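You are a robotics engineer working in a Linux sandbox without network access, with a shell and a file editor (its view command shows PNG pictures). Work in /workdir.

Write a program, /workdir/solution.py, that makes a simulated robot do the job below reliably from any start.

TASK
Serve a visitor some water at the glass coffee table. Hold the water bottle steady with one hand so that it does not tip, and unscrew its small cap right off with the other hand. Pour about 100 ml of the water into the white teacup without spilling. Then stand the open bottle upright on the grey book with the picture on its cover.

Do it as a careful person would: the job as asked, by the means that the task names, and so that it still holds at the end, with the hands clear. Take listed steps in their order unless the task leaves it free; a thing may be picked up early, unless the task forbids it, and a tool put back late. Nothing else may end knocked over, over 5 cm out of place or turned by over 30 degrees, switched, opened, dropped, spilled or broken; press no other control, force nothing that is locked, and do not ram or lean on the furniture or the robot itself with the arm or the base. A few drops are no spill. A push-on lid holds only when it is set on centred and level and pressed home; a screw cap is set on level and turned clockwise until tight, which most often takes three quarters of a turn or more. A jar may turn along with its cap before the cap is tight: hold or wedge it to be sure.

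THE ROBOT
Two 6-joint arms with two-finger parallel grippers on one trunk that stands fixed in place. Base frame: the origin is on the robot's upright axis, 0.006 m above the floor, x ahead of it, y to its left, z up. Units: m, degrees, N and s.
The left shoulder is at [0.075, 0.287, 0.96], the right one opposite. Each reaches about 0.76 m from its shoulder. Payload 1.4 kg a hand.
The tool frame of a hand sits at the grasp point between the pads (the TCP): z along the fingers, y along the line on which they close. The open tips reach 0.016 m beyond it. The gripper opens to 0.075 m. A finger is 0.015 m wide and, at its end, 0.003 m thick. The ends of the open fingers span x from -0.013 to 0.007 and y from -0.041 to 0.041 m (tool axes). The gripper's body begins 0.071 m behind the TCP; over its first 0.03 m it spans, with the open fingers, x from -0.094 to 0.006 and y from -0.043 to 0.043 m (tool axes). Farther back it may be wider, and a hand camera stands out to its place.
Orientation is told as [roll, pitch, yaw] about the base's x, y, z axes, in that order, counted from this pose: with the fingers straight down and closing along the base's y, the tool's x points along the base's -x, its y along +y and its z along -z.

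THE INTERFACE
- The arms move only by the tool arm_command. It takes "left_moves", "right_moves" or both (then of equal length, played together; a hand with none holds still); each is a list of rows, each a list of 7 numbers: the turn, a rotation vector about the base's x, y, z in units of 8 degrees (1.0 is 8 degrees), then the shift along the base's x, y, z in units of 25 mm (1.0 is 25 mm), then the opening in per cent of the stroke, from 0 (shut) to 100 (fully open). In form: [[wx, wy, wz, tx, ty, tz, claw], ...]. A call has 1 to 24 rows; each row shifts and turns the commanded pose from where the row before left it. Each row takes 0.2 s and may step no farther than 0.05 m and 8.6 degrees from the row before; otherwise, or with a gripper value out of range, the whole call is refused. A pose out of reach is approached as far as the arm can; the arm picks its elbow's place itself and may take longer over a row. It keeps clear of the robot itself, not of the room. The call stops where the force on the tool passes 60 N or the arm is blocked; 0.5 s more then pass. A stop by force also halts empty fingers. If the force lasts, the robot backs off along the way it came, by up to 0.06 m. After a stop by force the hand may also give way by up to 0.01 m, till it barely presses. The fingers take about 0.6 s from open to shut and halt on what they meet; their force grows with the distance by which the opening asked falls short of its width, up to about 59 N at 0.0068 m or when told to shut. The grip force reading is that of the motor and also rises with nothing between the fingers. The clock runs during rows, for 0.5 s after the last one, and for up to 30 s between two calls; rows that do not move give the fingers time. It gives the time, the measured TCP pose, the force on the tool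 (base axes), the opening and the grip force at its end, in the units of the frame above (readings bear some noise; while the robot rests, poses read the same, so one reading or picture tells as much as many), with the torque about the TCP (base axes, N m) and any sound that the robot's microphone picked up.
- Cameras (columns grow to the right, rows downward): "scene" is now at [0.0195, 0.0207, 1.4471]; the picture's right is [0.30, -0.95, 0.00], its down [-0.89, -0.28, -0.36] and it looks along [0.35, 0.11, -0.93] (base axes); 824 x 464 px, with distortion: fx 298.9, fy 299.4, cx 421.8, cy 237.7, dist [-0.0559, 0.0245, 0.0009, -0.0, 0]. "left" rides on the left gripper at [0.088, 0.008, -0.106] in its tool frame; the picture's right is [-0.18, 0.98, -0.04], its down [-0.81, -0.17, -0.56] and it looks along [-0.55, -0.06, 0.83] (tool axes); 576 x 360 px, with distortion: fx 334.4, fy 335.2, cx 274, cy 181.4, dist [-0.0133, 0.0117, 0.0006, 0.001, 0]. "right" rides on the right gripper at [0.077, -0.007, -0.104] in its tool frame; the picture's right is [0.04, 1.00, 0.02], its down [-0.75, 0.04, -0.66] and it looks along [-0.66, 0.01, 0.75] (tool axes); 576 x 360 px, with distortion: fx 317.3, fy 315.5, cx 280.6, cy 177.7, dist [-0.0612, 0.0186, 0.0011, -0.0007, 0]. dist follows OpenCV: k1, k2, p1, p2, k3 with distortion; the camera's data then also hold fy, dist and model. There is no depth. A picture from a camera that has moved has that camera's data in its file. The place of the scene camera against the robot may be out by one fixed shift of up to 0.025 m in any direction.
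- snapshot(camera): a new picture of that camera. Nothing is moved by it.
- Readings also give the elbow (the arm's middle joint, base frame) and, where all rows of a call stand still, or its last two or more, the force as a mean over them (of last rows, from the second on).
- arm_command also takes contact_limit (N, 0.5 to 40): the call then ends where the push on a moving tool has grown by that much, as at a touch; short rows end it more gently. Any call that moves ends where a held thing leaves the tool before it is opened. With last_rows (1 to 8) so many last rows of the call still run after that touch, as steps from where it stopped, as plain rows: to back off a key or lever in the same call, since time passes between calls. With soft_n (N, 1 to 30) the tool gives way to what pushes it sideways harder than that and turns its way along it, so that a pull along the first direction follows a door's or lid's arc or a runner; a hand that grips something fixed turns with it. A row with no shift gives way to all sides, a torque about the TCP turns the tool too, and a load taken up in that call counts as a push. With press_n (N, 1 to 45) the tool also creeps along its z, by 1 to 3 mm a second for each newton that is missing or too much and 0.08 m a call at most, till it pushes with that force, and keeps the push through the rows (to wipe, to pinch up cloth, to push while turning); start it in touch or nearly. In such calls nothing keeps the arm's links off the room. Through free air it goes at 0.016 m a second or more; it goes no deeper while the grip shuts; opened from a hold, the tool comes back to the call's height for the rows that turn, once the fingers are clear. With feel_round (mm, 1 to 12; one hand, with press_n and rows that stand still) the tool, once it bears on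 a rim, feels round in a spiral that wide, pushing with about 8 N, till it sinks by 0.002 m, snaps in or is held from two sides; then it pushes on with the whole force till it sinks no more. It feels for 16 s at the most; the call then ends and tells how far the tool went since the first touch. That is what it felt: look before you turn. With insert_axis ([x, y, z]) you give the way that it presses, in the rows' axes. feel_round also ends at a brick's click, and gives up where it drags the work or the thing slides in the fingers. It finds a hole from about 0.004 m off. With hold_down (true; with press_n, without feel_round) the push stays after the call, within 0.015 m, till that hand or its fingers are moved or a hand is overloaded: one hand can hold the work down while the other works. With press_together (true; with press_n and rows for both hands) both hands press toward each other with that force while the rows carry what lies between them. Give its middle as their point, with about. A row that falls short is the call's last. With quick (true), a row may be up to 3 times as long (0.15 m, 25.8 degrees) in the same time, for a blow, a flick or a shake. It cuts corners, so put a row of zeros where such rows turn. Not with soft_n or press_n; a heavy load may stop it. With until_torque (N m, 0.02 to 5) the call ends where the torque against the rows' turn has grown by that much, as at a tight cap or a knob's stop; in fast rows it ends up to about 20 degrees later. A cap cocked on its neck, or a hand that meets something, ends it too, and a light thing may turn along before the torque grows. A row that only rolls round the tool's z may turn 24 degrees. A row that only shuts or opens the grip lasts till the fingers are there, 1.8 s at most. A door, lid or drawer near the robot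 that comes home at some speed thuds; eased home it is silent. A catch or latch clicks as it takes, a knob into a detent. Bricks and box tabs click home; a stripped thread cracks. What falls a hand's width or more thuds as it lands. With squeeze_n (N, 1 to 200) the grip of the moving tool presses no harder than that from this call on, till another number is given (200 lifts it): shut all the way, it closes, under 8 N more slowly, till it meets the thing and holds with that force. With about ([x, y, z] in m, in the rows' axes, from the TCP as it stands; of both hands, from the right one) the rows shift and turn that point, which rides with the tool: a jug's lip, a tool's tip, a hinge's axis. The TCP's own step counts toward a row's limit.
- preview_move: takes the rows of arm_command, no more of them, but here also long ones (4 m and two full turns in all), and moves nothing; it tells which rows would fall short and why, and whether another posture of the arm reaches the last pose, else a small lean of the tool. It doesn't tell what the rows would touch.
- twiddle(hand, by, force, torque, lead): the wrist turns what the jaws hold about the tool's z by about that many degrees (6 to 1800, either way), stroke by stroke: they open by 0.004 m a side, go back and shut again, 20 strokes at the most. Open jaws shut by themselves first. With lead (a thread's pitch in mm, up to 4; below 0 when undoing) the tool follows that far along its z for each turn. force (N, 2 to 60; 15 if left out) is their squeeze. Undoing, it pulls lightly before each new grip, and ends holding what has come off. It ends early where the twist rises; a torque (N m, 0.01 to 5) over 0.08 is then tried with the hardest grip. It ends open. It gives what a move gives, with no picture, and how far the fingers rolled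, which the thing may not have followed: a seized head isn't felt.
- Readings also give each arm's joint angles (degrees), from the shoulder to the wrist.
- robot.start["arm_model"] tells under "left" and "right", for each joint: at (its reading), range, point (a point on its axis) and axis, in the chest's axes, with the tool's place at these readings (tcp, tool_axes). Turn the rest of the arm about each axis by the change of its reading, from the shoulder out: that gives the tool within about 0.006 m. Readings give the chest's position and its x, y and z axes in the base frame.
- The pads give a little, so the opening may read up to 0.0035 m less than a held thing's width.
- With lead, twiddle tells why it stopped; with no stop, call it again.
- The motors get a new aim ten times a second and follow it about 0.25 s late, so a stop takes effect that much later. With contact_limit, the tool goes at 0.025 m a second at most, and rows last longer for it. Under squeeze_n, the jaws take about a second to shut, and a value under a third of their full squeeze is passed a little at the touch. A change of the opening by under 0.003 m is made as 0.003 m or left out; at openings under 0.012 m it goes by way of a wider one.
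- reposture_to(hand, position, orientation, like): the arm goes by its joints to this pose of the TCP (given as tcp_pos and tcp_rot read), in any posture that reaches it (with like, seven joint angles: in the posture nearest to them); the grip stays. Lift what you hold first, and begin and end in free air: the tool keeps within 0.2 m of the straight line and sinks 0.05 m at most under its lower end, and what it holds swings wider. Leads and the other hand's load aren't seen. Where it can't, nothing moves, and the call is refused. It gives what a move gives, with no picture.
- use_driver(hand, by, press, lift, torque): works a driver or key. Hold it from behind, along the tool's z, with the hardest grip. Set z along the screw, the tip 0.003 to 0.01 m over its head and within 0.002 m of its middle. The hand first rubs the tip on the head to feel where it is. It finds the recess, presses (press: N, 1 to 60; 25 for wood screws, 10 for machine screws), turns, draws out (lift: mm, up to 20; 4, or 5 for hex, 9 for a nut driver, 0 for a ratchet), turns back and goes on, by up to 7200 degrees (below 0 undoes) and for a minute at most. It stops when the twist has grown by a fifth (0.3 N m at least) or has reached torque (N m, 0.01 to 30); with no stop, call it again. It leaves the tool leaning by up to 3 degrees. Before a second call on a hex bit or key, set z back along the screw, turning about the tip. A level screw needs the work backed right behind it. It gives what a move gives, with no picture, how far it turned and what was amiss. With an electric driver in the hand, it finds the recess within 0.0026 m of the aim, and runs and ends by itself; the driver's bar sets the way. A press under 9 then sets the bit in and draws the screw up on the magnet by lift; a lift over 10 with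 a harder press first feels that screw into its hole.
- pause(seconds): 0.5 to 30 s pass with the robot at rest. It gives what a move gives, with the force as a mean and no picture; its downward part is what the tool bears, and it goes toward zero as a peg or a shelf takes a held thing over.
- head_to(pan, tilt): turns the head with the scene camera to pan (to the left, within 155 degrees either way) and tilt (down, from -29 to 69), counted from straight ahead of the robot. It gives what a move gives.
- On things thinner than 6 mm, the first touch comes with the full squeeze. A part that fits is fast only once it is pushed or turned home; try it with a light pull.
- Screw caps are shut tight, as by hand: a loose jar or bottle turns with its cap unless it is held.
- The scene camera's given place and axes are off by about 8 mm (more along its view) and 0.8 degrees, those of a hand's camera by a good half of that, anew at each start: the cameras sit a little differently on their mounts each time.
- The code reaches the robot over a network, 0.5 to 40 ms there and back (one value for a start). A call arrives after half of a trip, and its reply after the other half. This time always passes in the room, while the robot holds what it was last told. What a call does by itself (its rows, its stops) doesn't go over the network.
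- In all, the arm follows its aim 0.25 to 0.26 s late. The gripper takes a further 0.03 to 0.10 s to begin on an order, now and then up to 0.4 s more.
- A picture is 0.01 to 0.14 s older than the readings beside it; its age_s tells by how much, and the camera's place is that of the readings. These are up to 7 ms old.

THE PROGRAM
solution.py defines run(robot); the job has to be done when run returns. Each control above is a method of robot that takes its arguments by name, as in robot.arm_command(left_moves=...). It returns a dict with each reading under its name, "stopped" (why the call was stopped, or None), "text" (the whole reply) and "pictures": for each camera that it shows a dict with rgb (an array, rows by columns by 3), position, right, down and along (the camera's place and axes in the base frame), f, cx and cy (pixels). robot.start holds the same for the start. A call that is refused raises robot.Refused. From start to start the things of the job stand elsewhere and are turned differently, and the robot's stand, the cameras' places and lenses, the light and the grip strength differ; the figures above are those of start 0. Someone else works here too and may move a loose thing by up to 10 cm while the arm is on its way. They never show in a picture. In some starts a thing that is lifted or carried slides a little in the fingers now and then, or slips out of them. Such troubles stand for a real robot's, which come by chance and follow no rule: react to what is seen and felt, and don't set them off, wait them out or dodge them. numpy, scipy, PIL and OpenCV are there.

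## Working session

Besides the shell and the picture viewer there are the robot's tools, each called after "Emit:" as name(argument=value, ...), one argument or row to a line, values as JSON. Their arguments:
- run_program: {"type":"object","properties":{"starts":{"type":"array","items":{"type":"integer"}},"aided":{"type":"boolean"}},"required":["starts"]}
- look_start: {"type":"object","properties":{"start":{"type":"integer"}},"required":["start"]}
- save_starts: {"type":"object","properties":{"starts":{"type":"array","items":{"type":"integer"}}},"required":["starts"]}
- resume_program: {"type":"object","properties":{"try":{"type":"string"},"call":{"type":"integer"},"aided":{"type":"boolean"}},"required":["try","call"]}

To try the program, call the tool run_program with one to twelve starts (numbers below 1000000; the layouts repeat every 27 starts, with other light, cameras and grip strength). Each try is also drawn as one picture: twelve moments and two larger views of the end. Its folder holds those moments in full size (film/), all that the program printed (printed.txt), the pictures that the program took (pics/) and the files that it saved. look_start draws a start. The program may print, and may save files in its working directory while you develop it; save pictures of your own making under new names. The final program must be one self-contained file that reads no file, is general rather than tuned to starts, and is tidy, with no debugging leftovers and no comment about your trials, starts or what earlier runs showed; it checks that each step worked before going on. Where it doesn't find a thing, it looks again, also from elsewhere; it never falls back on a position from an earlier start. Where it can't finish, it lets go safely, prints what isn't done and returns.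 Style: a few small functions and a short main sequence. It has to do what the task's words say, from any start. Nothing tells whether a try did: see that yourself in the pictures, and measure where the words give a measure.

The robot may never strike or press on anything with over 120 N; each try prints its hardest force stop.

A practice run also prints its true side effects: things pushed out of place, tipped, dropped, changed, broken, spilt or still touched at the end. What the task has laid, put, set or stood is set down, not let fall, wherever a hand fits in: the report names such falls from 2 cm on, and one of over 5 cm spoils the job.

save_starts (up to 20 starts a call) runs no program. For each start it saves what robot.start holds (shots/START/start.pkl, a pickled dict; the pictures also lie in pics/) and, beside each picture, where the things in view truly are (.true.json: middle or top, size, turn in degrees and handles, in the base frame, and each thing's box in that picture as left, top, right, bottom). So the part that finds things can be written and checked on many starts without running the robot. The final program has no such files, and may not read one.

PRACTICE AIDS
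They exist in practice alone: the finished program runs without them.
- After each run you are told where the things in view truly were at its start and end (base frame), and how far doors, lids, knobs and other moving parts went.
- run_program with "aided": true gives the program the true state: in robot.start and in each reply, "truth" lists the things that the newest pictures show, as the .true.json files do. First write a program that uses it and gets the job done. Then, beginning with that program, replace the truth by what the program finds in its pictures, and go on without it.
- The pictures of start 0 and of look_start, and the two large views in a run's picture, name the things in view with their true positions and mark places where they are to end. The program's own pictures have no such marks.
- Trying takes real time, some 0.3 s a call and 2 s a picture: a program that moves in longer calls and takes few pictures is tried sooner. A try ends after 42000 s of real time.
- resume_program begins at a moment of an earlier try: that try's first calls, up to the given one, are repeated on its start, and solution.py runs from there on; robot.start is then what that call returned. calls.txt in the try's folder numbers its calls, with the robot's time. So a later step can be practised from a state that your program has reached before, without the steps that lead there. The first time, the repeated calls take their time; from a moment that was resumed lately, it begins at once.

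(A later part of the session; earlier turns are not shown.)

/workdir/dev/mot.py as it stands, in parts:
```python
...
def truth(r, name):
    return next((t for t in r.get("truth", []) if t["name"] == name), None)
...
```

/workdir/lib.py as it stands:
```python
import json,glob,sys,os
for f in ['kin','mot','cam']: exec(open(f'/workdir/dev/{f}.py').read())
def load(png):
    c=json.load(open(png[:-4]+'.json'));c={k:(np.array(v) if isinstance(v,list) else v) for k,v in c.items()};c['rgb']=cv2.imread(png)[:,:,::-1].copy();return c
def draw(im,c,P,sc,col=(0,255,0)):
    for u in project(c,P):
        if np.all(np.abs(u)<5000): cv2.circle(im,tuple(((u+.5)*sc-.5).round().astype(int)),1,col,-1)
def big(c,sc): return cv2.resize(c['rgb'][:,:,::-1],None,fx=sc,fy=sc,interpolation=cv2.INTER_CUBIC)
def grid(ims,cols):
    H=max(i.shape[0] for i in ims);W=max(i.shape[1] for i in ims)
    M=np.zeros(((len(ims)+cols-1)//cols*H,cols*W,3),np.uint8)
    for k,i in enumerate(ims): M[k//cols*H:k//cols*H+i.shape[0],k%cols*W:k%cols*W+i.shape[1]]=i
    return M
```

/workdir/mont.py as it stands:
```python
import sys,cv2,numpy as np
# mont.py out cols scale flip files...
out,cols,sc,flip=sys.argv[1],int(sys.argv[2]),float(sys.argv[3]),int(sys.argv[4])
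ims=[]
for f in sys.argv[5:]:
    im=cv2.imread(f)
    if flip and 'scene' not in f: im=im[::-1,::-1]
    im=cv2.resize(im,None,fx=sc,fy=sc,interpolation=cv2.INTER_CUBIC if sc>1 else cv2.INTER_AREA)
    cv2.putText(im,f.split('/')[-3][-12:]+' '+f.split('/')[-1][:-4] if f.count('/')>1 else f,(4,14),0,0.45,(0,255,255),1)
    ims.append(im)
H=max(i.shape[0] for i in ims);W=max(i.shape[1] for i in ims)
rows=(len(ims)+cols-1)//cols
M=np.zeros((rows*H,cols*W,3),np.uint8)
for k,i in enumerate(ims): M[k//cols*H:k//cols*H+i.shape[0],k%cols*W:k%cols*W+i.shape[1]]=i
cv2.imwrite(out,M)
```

Emit:
run_program(
  starts=[0,1,2,3,4,5,6,7,8,9,10,17],
  aided=true,
)

```text
start 0: the program ran to its end; ended at 32 s after 18 calls; force stops 0; side effects: none; picture: runs/013_start0/film.png
truly, at the start (base frame, m): water bottle middle [0.359, -0.099, 0.513], turned 45.0 degrees; teacup middle [0.275, 0.244, 0.438], turned -9.0 degrees; grey design book middle [0.361, -0.368, 0.459], turned -94.0 degrees; lid middle [0.359, -0.099, 0.617], turned 45.0 degrees; grey design book cover middle [0.362, -0.368, 0.469], turned to -0.0 degrees (shut 0.0, open 175.0); black photo book cover middle [0.374, -0.344, 0.445], turned to -0.0 degrees (shut 0.0, open 175.0); black photo book middle [0.376, -0.344, 0.427], turned 86.0 degrees; glass coffee table middle [0.372, -0.178, 0.205], turned -94.0 degrees
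truly, at the end (base frame, m): water bottle middle [0.359, -0.099, 0.513], turned 45.0 degrees; teacup middle [0.275, 0.244, 0.438], turned -9.0 degrees; grey design book middle [0.361, -0.368, 0.459], turned -94.0 degrees; lid middle [0.359, -0.099, 0.617], turned 45.0 degrees; grey design book cover middle [0.362, -0.368, 0.469], turned to -0.0 degrees (shut 0.0, open 175.0); black photo book cover middle [0.374, -0.344, 0.445], turned to -0.0 degrees (shut 0.0, open 175.0); black photo book middle [0.376, -0.344, 0.427], turned 86.0 degrees; glass coffee table middle [0.372, -0.178, 0.205], turned -94.0 degrees
truly, parts that move: grey design book cover turns from 0 (shut) to 175 (open) degrees: -0 at the start, -0 to -0 on the way, -0 at the end; black photo book cover turns from 0 (shut) to 175 (open) degrees: -0 at the start, -0 to -0 on the way, -0 at the end
["left joints allow a turn about the tool's z of: [120.0, -120.0]"]
["right joints allow a turn about the tool's z of: [120.0, -120.0]"]
["right joints allow a turn about the tool's z of: [120.0, -120.0]"]
["right joints allow a turn about the tool's z of: [120.0, -120.0]"]
["left joints allow a turn about the tool's z of: [120.0, -120.0]"]

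start 1: the program ran to its end; ended at 31 s after 18 calls; force stops 0; side effects: none; picture: runs/013_start1/film.png
truly, at the start (base frame, m): water bottle middle [0.441, 0.131, 0.511], turned -155.0 degrees; teacup middle [0.47, 0.307, 0.435], turned 80.0 degrees; grey design book middle [0.522, -0.213, 0.458], turned 159.0 degrees; lid middle [0.441, 0.131, 0.614], turned -155.0 degrees; grey design book cover middle [0.521, -0.215, 0.469], turned to -0.0 degrees (shut 0.0, open 175.0)
truly, at the end (base frame, m): water bottle middle [0.441, 0.131, 0.511], turned -155.0 degrees; teacup middle [0.47, 0.307, 0.435], turned 80.0 degrees; grey design book middle [0.522, -0.213, 0.458], turned 159.0 degrees; lid middle [0.441, 0.131, 0.614], turned -155.0 degrees; grey design book cover middle [0.521, -0.215, 0.469], turned to -0.0 degrees (shut 0.0, open 175.0); black photo book cover middle [0.528, -0.217, 0.444], turned to -0.0 degrees (shut 0.0, open 175.0); black photo book middle [0.528, -0.216, 0.425], turned 164.0 degrees
truly, parts that move: grey design book cover turns from 0 (shut) to 175 (open) degrees: -0 at the start, -0 to -0 on the way, -0 at the end; black photo book cover turns from 0 (shut) to 175 (open) degrees: -0 at the start, -0 to -0 on the way, -0 at the end
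["left joints allow a turn about the tool's z of: [120.0, -120.0]"]
["right joints allow a turn about the tool's z of: [120.0, -120.0]"]
["right joints allow a turn about the tool's z of: [120.0, -120.0]"]
["right joints allow a turn about the tool's z of: [120.0, -120.0]"]
["left joints allow a turn about the tool's z of: [120.0, -120.0]"]

start 2: the program ran to its end; ended at 30 s after 18 calls; force stops 0; side effects: none; picture: runs/013_start2/film.png
truly, at the start (base frame, m): water bottle middle [0.286, -0.32, 0.512], turned -156.0 degrees; teacup middle [0.353, 0.0, 0.437], turned 111.0 degrees; lid middle [0.286, -0.32, 0.616], turned -156.0 degrees; grey design book cover middle [0.06, -0.54, 0.473], turned to -0.0 degrees (shut 0.0, open 175.0); glass coffee table middle [0.194, -0.408, 0.204], turned -136.0 degrees
truly, at the end (base frame, m): water bottle middle [0.286, -0.32, 0.512], turned -156.0 degrees; teacup middle [0.353, 0.0, 0.437], turned 111.0 degrees; grey design book middle [0.061, -0.542, 0.461], turned 39.0 degrees; lid middle [0.286, -0.32, 0.616], turned -156.0 degrees
truly, parts that move: grey design book cover turns from 0 (shut) to 175 (open) degrees: -0 at the start, -0 to -0 on the way, -0 at the end; black photo book cover turns from 0 (shut) to 175 (open) degrees: -0 at the start, -0 to -0 on the way, -0 at the end
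["left joints allow a turn about the tool's z of: [120.0, -120.0]"]
["right joints allow a turn about the tool's z of: [120.0, -120.0]"]
["right joints allow a turn about the tool's z of: [120.0, -120.0]"]
["right joints allow a turn about the tool's z of: [120.0, -120.0]"]
["left joints allow a turn about the tool's z of: [120.0, -120.0]"]

start 3: the program ran to its end; ended at 30 s after 18 calls; force stops 0; side effects: none; picture: runs/013_start3/film.png
truly, at the start (base frame, m): water bottle middle [0.595, 0.195, 0.524], turned -115.0 degrees; teacup middle [0.483, 0.408, 0.449], turned 130.0 degrees; grey design book middle [0.612, -0.087, 0.468], turned 30.0 degrees; lid middle [0.595, 0.195, 0.628], turned -115.0 degrees
truly, at the end (base frame, m): water bottle middle [0.595, 0.195, 0.524], turned -115.0 degrees; teacup middle [0.483, 0.408, 0.449], turned 130.0 degrees; grey design book middle [0.612, -0.087, 0.468], turned 30.0 degrees
["left joints allow a turn about the tool's z of: [120.0, -120.0]"]
["right joints allow a turn about the tool's z of: [120.0, -120.0]"]
["right joints allow a turn about the tool's z of: [120.0, -120.0]"]
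["right joints allow a turn about the tool's z of: [120.0, -120.0]"]
["left joints allow a turn about the tool's z of: [120.0, -120.0]"]

start 4: the program ran to its end; ended at 31 s after 19 calls; force stops 0; side effects: none; picture: runs/013_start4/film.png
truly, at the start (base frame, m): water bottle middle [0.589, 0.15, 0.51], turned -160.0 degrees; teacup middle [0.369, 0.141, 0.435], turned 52.0 degrees; grey design book middle [0.5, -0.33, 0.455], turned -161.0 degrees; lid middle [0.589, 0.15, 0.614], turned -160.0 degrees
truly, at the end (base frame, m): water bottle middle [0.589, 0.15, 0.51], turned -160.0 degrees; teacup middle [0.369, 0.141, 0.435], turned 52.0 degrees; grey design book middle [0.5, -0.33, 0.455], turned -161.0 degrees; lid middle [0.589, 0.15, 0.614], turned -160.0 degrees; grey design book cover middle [0.5, -0.331, 0.466], turned to -0.0 degrees (shut 0.0, open 175.0); black photo book cover middle [0.514, -0.324, 0.442], turned to -0.0 degrees (shut 0.0, open 175.0); black photo book middle [0.515, -0.325, 0.423], turned 25.0 degrees
truly, parts that move: grey design book cover turns from 0 (shut) to 175 (open) degrees: -0 at the start, -0 to -0 on the way, -0 at the end; black photo book cover turns from 0 (shut) to 175 (open) degrees: -0 at the start, -0 to -0 on the way, -0 at the end
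["left joints allow a turn about the tool's z of: [120.0, -120.0]"]
["right joints allow a turn about the tool's z of: [120.0, -120.0]"]
["right joints allow a turn about the tool's z of: [120.0, -120.0]"]
["right joints allow a turn about the tool's z of: [120.0, -120.0]"]
["left joints allow a turn about the tool's z of: [120.0, -120.0]"]

start 5: the program ran to its end; ended at 31 s after 19 calls; force stops 0; side effects: none; picture: runs/013_start5/film.png
truly, at the start (base frame, m): water bottle middle [0.456, -0.027, 0.516], turned 121.0 degrees; teacup middle [0.385, 0.266, 0.44], turned -25.0 degrees; grey design book middle [0.37, -0.315, 0.46], turned 84.0 degrees; lid middle [0.456, -0.027, 0.619], turned 121.0 degrees; grey design book cover middle [0.368, -0.315, 0.47], turned to -0.0 degrees (shut 0.0, open 175.0); black photo book cover middle [0.377, -0.306, 0.447], turned to -0.0 degrees (shut 0.0, open 175.0); black photo book middle [0.379, -0.306, 0.429], turned 85.0 degrees; glass coffee table middle [0.38, -0.132, 0.208], turned -96.0 degrees
truly, at the end (base frame, m): water bottle middle [0.456, -0.027, 0.516], turned 121.0 degrees; teacup middle [0.385, 0.266, 0.44], turned -25.0 degrees; grey design book middle [0.37, -0.315, 0.46], turned 84.0 degrees; lid middle [0.456, -0.027, 0.619], turned 121.0 degrees; grey design book cover middle [0.368, -0.315, 0.47], turned to -0.0 degrees (shut 0.0, open 175.0); black photo book cover middle [0.377, -0.306, 0.447], turned to -0.0 degrees (shut 0.0, open 175.0); black photo book middle [0.379, -0.306, 0.429], turned 85.0 degrees
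truly, parts that move: grey design book cover turns from 0 (shut) to 175 (open) degrees: -0 at the start, -0 to -0 on the way, -0 at the end; black photo book cover turns from 0 (shut) to 175 (open) degrees: -0 at the start, -0 to -0 on the way, -0 at the end
["left joints allow a turn about the tool's z of: [120.0, -120.0]"]
["right joints allow a turn about the tool's z of: [120.0, -120.0]"]
["right joints allow a turn about the tool's z of: [120.0, -120.0]"]
["right joints allow a turn about the tool's z of: [120.0, -120.0]"]
["left joints allow a turn about the tool's z of: [120.0, -120.0]"]

start 6: the program ran to its end; ended at 31 s after 18 calls; force stops 0; side effects: none; picture: runs/013_start6/film.png
truly, at the start (base frame, m): water bottle middle [0.592, 0.211, 0.51], turned 51.0 degrees; teacup middle [0.356, 0.413, 0.434], turned 108.0 degrees; grey design book middle [0.591, -0.026, 0.459], turned 105.0 degrees; lid middle [0.592, 0.211, 0.613], turned 51.0 degrees
truly, at the end (base frame, m): water bottle middle [0.592, 0.211, 0.51], turned 51.0 degrees; teacup middle [0.356, 0.413, 0.434], turned 108.0 degrees; grey design book middle [0.591, -0.026, 0.459], turned 105.0 degrees
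["left joints allow a turn about the tool's z of: [120.0, -120.0]"]
["right joints allow a turn about the tool's z of: [120.0, -120.0]"]
["right joints allow a turn about the tool's z of: [120.0, -120.0]"]
["right joints allow a turn about the tool's z of: [120.0, -120.0]"]
["left joints allow a turn about the tool's z of: [120.0, -120.0]"]

start 7: the program ran to its end; ended at 30 s after 18 calls; force stops 0; side effects: none; picture: runs/013_start7/film.png
truly, at the start (base frame, m): water bottle middle [0.558, -0.009, 0.524], turned 73.0 degrees; teacup middle [0.445, 0.088, 0.449], turned -95.0 degrees; grey design book middle [0.6, -0.313, 0.467], turned 3.0 degrees; lid middle [0.558, -0.009, 0.628], turned 73.0 degrees; grey design book cover middle [0.6, -0.311, 0.476], turned to -0.0 degrees (shut 0.0, open 175.0); black photo book cover middle [0.584, -0.33, 0.454], turned to -0.0 degrees (shut 0.0, open 175.0); black photo book middle [0.584, -0.329, 0.436], turned 179.0 degrees; glass coffee table middle [0.571, -0.18, 0.216], turned -93.0 degrees
truly, at the end (base frame, m): water bottle middle [0.558, -0.009, 0.524], turned 73.0 degrees; teacup middle [0.445, 0.088, 0.449], turned -95.0 degrees; grey design book middle [0.6, -0.313, 0.467], turned 3.0 degrees; lid middle [0.558, -0.009, 0.628], turned 73.0 degrees; grey design book cover middle [0.6, -0.311, 0.476], turned to -0.0 degrees (shut 0.0, open 175.0); black photo book cover middle [0.584, -0.33, 0.454], turned to -0.0 degrees (shut 0.0, open 175.0); black photo book middle [0.584, -0.329, 0.436], turned 179.0 degrees
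truly, parts that move: grey design book cover turns from 0 (shut) to 175 (open) degrees: -0 at the start, -0 to -0 on the way, -0 at the end; black photo book cover turns from 0 (shut) to 175 (open) degrees: -0 at the start, -0 to -0 on the way, -0 at the end
["left joints allow a turn about the tool's z of: [120.0, -120.0]"]
["right joints allow a turn about the tool's z of: [120.0, -120.0]"]
["right joints allow a turn about the tool's z of: [120.0, -120.0]"]
["right joints allow a turn about the tool's z of: [120.0, -120.0]"]
["left joints allow a turn about the tool's z of: [120.0, -120.0]"]

start 8: the program ran to its end; ended at 31 s after 18 calls; force stops 0; side effects: none; picture: runs/013_start8/film.png
truly, at the start (base frame, m): water bottle middle [0.425, -0.175, 0.524], turned 165.0 degrees; teacup middle [0.478, 0.071, 0.448], turned -23.0 degrees; grey design book middle [0.586, -0.479, 0.467], turned 168.0 degrees; lid middle [0.425, -0.175, 0.627], turned 165.0 degrees; grey design book cover middle [0.586, -0.48, 0.477], turned to -0.0 degrees (shut 0.0, open 175.0); glass coffee table middle [0.549, -0.299, 0.216], turned -92.0 degrees; black photo book cover middle [0.583, -0.467, 0.454], turned to -0.0 degrees (shut 0.0, open 175.0)
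truly, at the end (base frame, m): water bottle middle [0.425, -0.175, 0.524], turned 165.0 degrees; teacup middle [0.478, 0.071, 0.448], turned -23.0 degrees; grey design book middle [0.586, -0.479, 0.467], turned 168.0 degrees; lid middle [0.425, -0.175, 0.627], turned 165.0 degrees; grey design book cover middle [0.586, -0.48, 0.477], turned to -0.0 degrees (shut 0.0, open 175.0)
truly, parts that move: grey design book cover turns from 0 (shut) to 175 (open) degrees: -0 at the start, -0 to -0 on the way, -0 at the end; black photo book cover turns from 0 (shut) to 175 (open) degrees: -0 at the start, -0 to -0 on the way, -0 at the end
["left joints allow a turn about the tool's z of: [120.0, -120.0]"]
["right joints allow a turn about the tool's z of: [120.0, -120.0]"]
["right joints allow a turn about the tool's z of: [120.0, -120.0]"]
["right joints allow a turn about the tool's z of: [120.0, -120.0]"]
["left joints allow a turn about the tool's z of: [120.0, -120.0]"]

start 9: the program ran to its end; ended at 31 s after 18 calls; force stops 0; side effects: none; picture: runs/013_start9/film.png
truly, at the start (base frame, m): water bottle middle [0.331, -0.068, 0.513], turned -72.0 degrees; teacup middle [0.403, 0.06, 0.438], turned 172.0 degrees; grey design book middle [0.547, -0.454, 0.457], turned -102.0 degrees; lid middle [0.331, -0.068, 0.617], turned -72.0 degrees; grey design book cover middle [0.549, -0.454, 0.467], turned to -0.0 degrees (shut 0.0, open 175.0); black photo book cover middle [0.554, -0.441, 0.444], turned to -0.0 degrees (shut 0.0, open 175.0); black photo book middle [0.556, -0.442, 0.426], turned 74.0 degrees; glass coffee table middle [0.533, -0.245, 0.205], turned -87.0 degrees
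truly, at the end (base frame, m): water bottle middle [0.331, -0.068, 0.513], turned -72.0 degrees; teacup middle [0.403, 0.06, 0.438], turned 172.0 degrees; grey design book middle [0.547, -0.454, 0.457], turned -102.0 degrees; lid middle [0.331, -0.068, 0.617], turned -72.0 degrees; grey design book cover middle [0.549, -0.454, 0.467], turned to -0.0 degrees (shut 0.0, open 175.0); black photo book cover middle [0.554, -0.441, 0.444], turned to -0.0 degrees (shut 0.0, open 175.0)
truly, parts that move: grey design book cover turns from 0 (shut) to 175 (open) degrees: -0 at the start, -0 to -0 on the way, -0 at the end; black photo book cover turns from 0 (shut) to 175 (open) degrees: -0 at the start, -0 to -0 on the way, -0 at the end
["left joints allow a turn about the tool's z of: [120.0, -120.0]"]
["right joints allow a turn about the tool's z of: [120.0, -120.0]"]
["right joints allow a turn about the tool's z of: [120.0, -120.0]"]
["right joints allow a turn about the tool's z of: [120.0, -120.0]"]
["left joints allow a turn about the tool's z of: [120.0, -120.0]"]

start 10: the program ran to its end; ended at 32 s after 19 calls; force stops 0; side effects: none; picture: runs/013_start10/film.png
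truly, at the start (base frame, m): water bottle middle [0.523, 0.134, 0.518], turned 12.0 degrees; teacup middle [0.388, 0.196, 0.443], turned 32.0 degrees; grey design book middle [0.474, -0.328, 0.464], turned -81.0 degrees; lid middle [0.523, 0.134, 0.622], turned 12.0 degrees
truly, at the end (base frame, m): water bottle middle [0.523, 0.134, 0.518], turned 12.0 degrees; teacup middle [0.388, 0.196, 0.443], turned 32.0 degrees; grey design book middle [0.474, -0.328, 0.464], turned -81.0 degrees; lid middle [0.523, 0.134, 0.622], turned 12.0 degrees; grey design book cover middle [0.476, -0.328, 0.475], turned to -0.0 degrees (shut 0.0, open 175.0); black photo book cover middle [0.472, -0.314, 0.451], turned to -0.0 degrees (shut 0.0, open 175.0); black photo book middle [0.474, -0.313, 0.432], turned 104.0 degrees
truly, parts that move: grey design book cover turns from 0 (shut) to 175 (open) degrees: -0 at the start, -0 to -0 on the way, -0 at the end; black photo book cover turns from 0 (shut) to 175 (open) degrees: -0 at the start, -0 to -0 on the way, -0 at the end
["left joints allow a turn about the tool's z of: [120.0, -120.0]"]
["right joints allow a turn about the tool's z of: [120.0, -120.0]"]
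["right joints allow a turn about the tool's z of: [120.0, -120.0]"]
["right joints allow a turn about the tool's z of: [120.0, -120.0]"]
["left joints allow a turn about the tool's z of: [120.0, -120.0]"]

start 17: the program ran to its end; ended at 32 s after 19 calls; force stops 0; side effects: none; picture: runs/013_start17/film.png
truly, at the start (base frame, m): water bottle middle [0.492, -0.127, 0.522], turned -42.0 degrees; teacup middle [0.561, -0.246, 0.447], turned 170.0 degrees; grey design book middle [0.364, 0.173, 0.466], turned 96.0 degrees; lid middle [0.492, -0.127, 0.626], turned -42.0 degrees; grey design book cover middle [0.362, 0.173, 0.476], turned to -0.0 degrees (shut 0.0, open 175.0); black photo book cover middle [0.357, 0.182, 0.453], turned to -0.0 degrees (shut 0.0, open 175.0); black photo book middle [0.355, 0.182, 0.435], turned -83.0 degrees; glass coffee table middle [0.397, 0.003, 0.214], turned 96.0 degrees
truly, at the end (base frame, m): water bottle middle [0.492, -0.127, 0.522], turned -42.0 degrees; teacup middle [0.561, -0.246, 0.447], turned 170.0 degrees; grey design book middle [0.364, 0.173, 0.466], turned 96.0 degrees; lid middle [0.492, -0.127, 0.626], turned -42.0 degrees; grey design book cover middle [0.362, 0.173, 0.476], turned to -0.0 degrees (shut 0.0, open 175.0); black photo book cover middle [0.357, 0.182, 0.453], turned to -0.0 degrees (shut 0.0, open 175.0); black photo book middle [0.355, 0.182, 0.435], turned -83.0 degrees
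truly, parts that move: grey design book cover turns from 0 (shut) to 175 (open) degrees: -0 at the start, -0 to -0 on the way, -0 at the end; black photo book cover turns from 0 (shut) to 175 (open) degrees: -0 at the start, -0 to -0 on the way, -0 at the end
["left joints allow a turn about the tool's z of: [120.0, -120.0]"]
["right joints allow a turn about the tool's z of: [120.0, -120.0]"]
["right joints allow a turn about the tool's z of: [120.0, -120.0]"]
["right joints allow a turn about the tool's z of: [120.0, -120.0]"]
["left joints allow a turn about the tool's z of: [120.0, -120.0]"]
```

```bash
cd /workdir
ls runs/013_start2/pics/*.png | xargs -n1 basename | tr '\n' ' '; python3 mont.py v/a.png 4 0.55 0 $(for s in 2 17; do ls runs/013_start$s/pics/*.png | tail -n +4; done)
```

```text
000_left.png 000_right.png 000_scene.png 004_left.png 007_right.png 009_scene.png 011_scene.png 013_scene.png 015_right.png 018_right.png 022_left.png 
```

View /workdir/v/a.png

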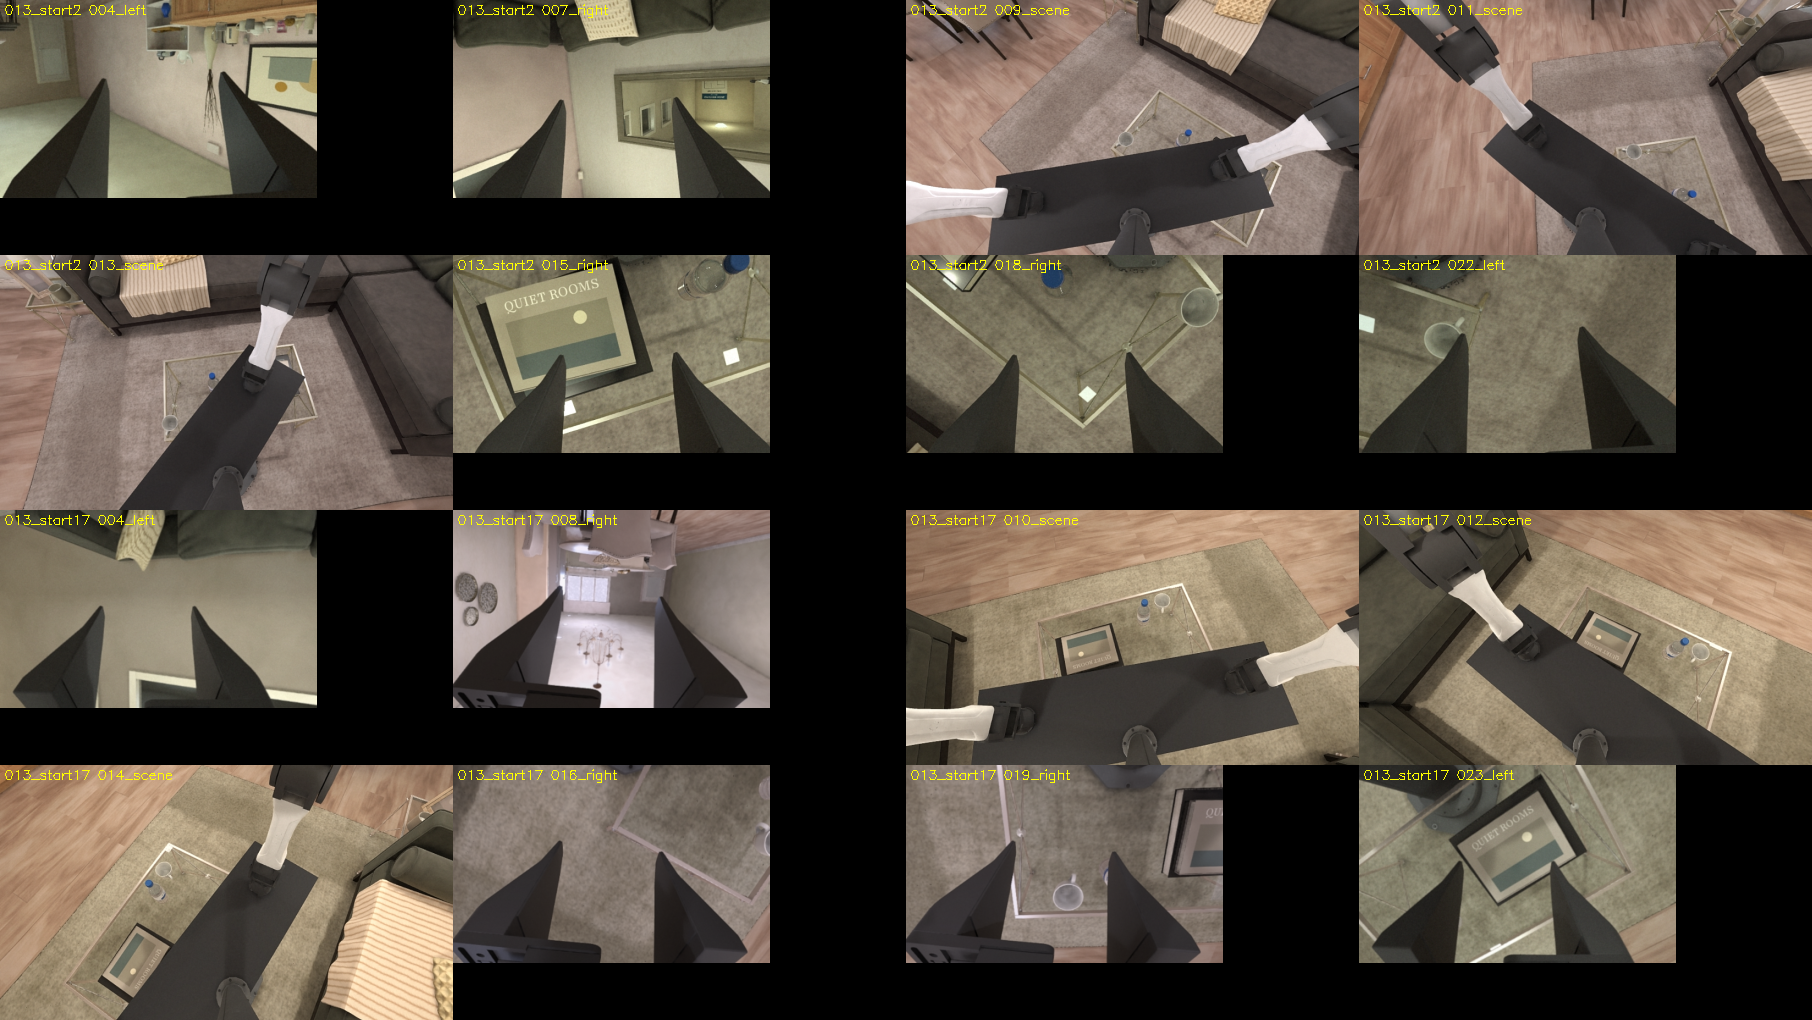

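```bash
cd /workdir && ls -la . dev src && cat src/a_geom.py
```

```text
.:
total 80
drwxr-xr-x  9 agent agent 4096 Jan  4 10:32 .
drwxr-xr-x 22 root  root  4096 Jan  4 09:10 ..
drwxr-xr-x  2 agent agent 4096 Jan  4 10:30 dev
-rw-r--r--  1 agent agent  822 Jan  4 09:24 km.py
-rw-r--r--  1 agent agent  792 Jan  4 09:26 lib.py
-rw-r--r--  1 agent agent  729 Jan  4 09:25 mont.py
drwxr-xr-x  2 agent agent 4096 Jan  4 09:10 pics
drwxr-xr-x 24 agent agent 4096 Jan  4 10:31 runs
drwxr-xr-x 42 agent agent 4096 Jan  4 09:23 shots
-rw-r--r--  1 agent agent 6980 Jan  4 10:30 solution.py
drwxr-xr-x  2 agent agent 4096 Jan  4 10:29 src
drwxr-xr-x  3 agent agent 4096 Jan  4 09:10 start0
-rw-r--r--  1 agent agent  923 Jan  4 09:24 t1.py
-rw-r--r--  1 agent agent  382 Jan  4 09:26 t2.py
-rw-r--r--  1 agent agent  629 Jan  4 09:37 t3.py
-rw-r--r--  1 agent agent  750 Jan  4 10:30 t4.py
-rw-r--r--  1 agent agent  916 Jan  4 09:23 tab.py
drwxr-xr-x  2 agent agent 4096 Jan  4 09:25 v

dev:
total 52
drwxr-xr-x 2 agent agent 4096 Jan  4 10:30 .
drwxr-xr-x 9 agent agent 4096 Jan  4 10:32 ..
-rw-r--r-- 1 agent agent 1071 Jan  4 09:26 cam.py
-rw-r--r-- 1 agent agent 1121 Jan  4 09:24 e1.py
-rw-r--r-- 1 agent agent 1850 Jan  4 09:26 e2.py
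-rw-r--r-- 1 agent agent 1357 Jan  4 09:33 e3.py
-rw-r--r-- 1 agent agent 2148 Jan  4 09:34 e4.py
-rw-r--r-- 1 agent agent 2701 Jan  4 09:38 e5.py
-rw-r--r-- 1 agent agent 2947 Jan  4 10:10 e6.py
-rw-r--r-- 1 agent agent 1234 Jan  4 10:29 e7.py
-rw-r--r-- 1 agent agent  607 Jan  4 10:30 e8.py
-rw-r--r-- 1 agent agent 2287 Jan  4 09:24 kin.py
-rw-r--r-- 1 agent agent 4086 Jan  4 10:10 mot.py

src:
total 12
drwxr-xr-x 2 agent agent 4096 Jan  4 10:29 .
drwxr-xr-x 9 agent agent 4096 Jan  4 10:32 ..
-rw-r--r-- 1 agent agent 4053 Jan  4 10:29 a_geom.py
import cv2
import numpy as np
from scipy import ndimage, optimize
from scipy.spatial.transform import Rotation

X, Y, Z = 0, 1, 2

# ---------------------------------------------------------------- poses and arm geometry
# A pose is a 4 x 4 matrix in the base frame. These functions also take whole arrays of them.

JOINT_LOW = np.array([-148, -88, 14, -88, 2, -118])
JOINT_HIGH = np.array([173, 118, 175, 88, 178, 118])
STIFFNESS = np.array([80, 80, 80, 10, 10, 10])  # N m / rad

# Balls that cover an arm: link (forearm, wrist, tool), place on that link, radius.
BALLS = np.array(
    [[0, 0, 0, 0, 0.06], [0, 0.07, 0, 0.06, 0.05], [0, 0.13, 0, 0.06, 0.04],
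     [0, 0.19, 0, 0.06, 0.04], [0, 0.245, 0, 0.06, 0.045], [1, 0.07, 0, 0.06, 0.04],
     [2, -0.044, 0, -0.17, 0.04], [2, -0.044, 0, -0.125, 0.04],
     [2, 0.085, 0, -0.108, 0.03], [2, 0.04, 0, -0.095, 0.02]]
    + [[2, x, s * y, z, r] for x, y, z, r in [(-0.02, 0.025, -0.08, 0.03), (-0.07, 0.025, -0.08, 0.025),
                                              (-0.015, 0.04, -0.03, 0.018), (0, 0.038, 0.005, 0.008)]
       for s in (1, -1)])


def vec(x, y, z):
    return np.stack(np.broadcast_arrays(x, y, z), -1).astype(float)


def shift(p):
    pose = np.zeros(np.shape(p)[:-1] + (4, 4)) + np.eye(4)
    pose[..., :3, 3] = p
    return pose


def turn(axis, degrees):
    pose = np.zeros(np.shape(degrees) + (4, 4)) + np.eye(4)
    i, j, a = (axis + 1) % 3, (axis + 2) % 3, np.radians(degrees)
    pose[..., i, i] = pose[..., j, j] = np.cos(a)
    pose[..., j, i], pose[..., i, j] = np.sin(a), -np.sin(a)
    return pose


def up(height):
    return shift(vec(0, 0, height))


def place(pose):
    return pose[..., :3, 3]


def pointing(yaw, pitch):
    """Hand with its fingers toward yaw and pitched down, jaws level and camera underneath."""
    return turn(Z, yaw) @ turn(Y, np.add(pitch, 90))


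def links(side, q):
    """Forearm, wrist and tool poses at joint angles q; side is 1 for the left arm, -1 for the right."""
    q = np.moveaxis(np.asarray(q, float), -1, 0)
    forearm = (shift([0.06, 0.3 * side, 0.96]) @ turn(Z, -side * q[0]) @ shift([0.02, 0, 0])
               @ turn(Y, q[1]) @ up(0.264) @ turn(Y, q[2] - 90))
    wrist = forearm @ shift([0.245, 0, 0.06]) @ turn(Y, q[3])
    tool = (wrist @ shift([0.074, 0, 0]) @ turn(Z, side * (q[4] - 90)) @ turn(X, -side * q[5])
            @ turn(Y, 90) @ shift([0.044, 0, 0.1663]))
    return forearm, wrist, tool


def joints(side, pose):
    """Joint angles that give a tool pose; see slack for whether the arm has them."""
    x, y, z = (pose[..., :3, k] for k in range(3))
    w = place(pose) - 0.044 * x - 0.1663 * z - [0.06, 0.3 * side, 0.96]
    swing = np.arctan2(w[..., Y], w[..., X])
    across = [v[..., Y] * np.cos(swing) - v[..., X] * np.sin(swing) for v in (x, y, z)]
    pitch = np.arctan2(z[..., X] * np.cos(swing) + z[..., Y] * np.sin(swing), -z[..., Z])
    out = np.hypot(w[..., X], w[..., Y]) - 0.02 - 0.074 * np.sin(pitch)
    high = w[..., Z] + 0.074 * np.cos(pitch)
    upper, fore = 0.264, np.hypot(0.245, 0.06)
    bend = np.arccos(np.clip((out ** 2 + high ** 2 - upper ** 2 - fore ** 2) / (2 * upper * fore), -1, 1))
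    shoulder = np.arctan2(out, high) - np.arctan2(fore * np.sin(bend), upper + fore * np.cos(bend))
    elbow = bend + np.arctan2(0.06, 0.245)
    return np.degrees(np.stack([-side * swing, shoulder, elbow, np.pi - pitch - shoulder - elbow,
                                np.pi / 2 + side * np.arcsin(np.clip(across[Z], -1, 1)),
                                -side * np.arctan2(across[X], across[Y])], -1))


def slack(q):
    """Degrees that are left to the nearest joint limit; below zero where the pose is out of reach."""
    return np.minimum((q - JOINT_LOW) * [1, 1, 0.4, 1, 0.5, 1], (JOINT_HIGH - q) * [1, 1, 1, 1, 0.5, 1]).min(-1)


def balls(side, q):
    """Centres of the balls that cover the arm."""
    frames = np.stack(links(side, q), -3)[..., BALLS[:, 0].astype(int), :, :]
    return place(frames) + np.einsum("...ij,...j", frames[..., :3, :3], BALLS[:, 1:4])
```

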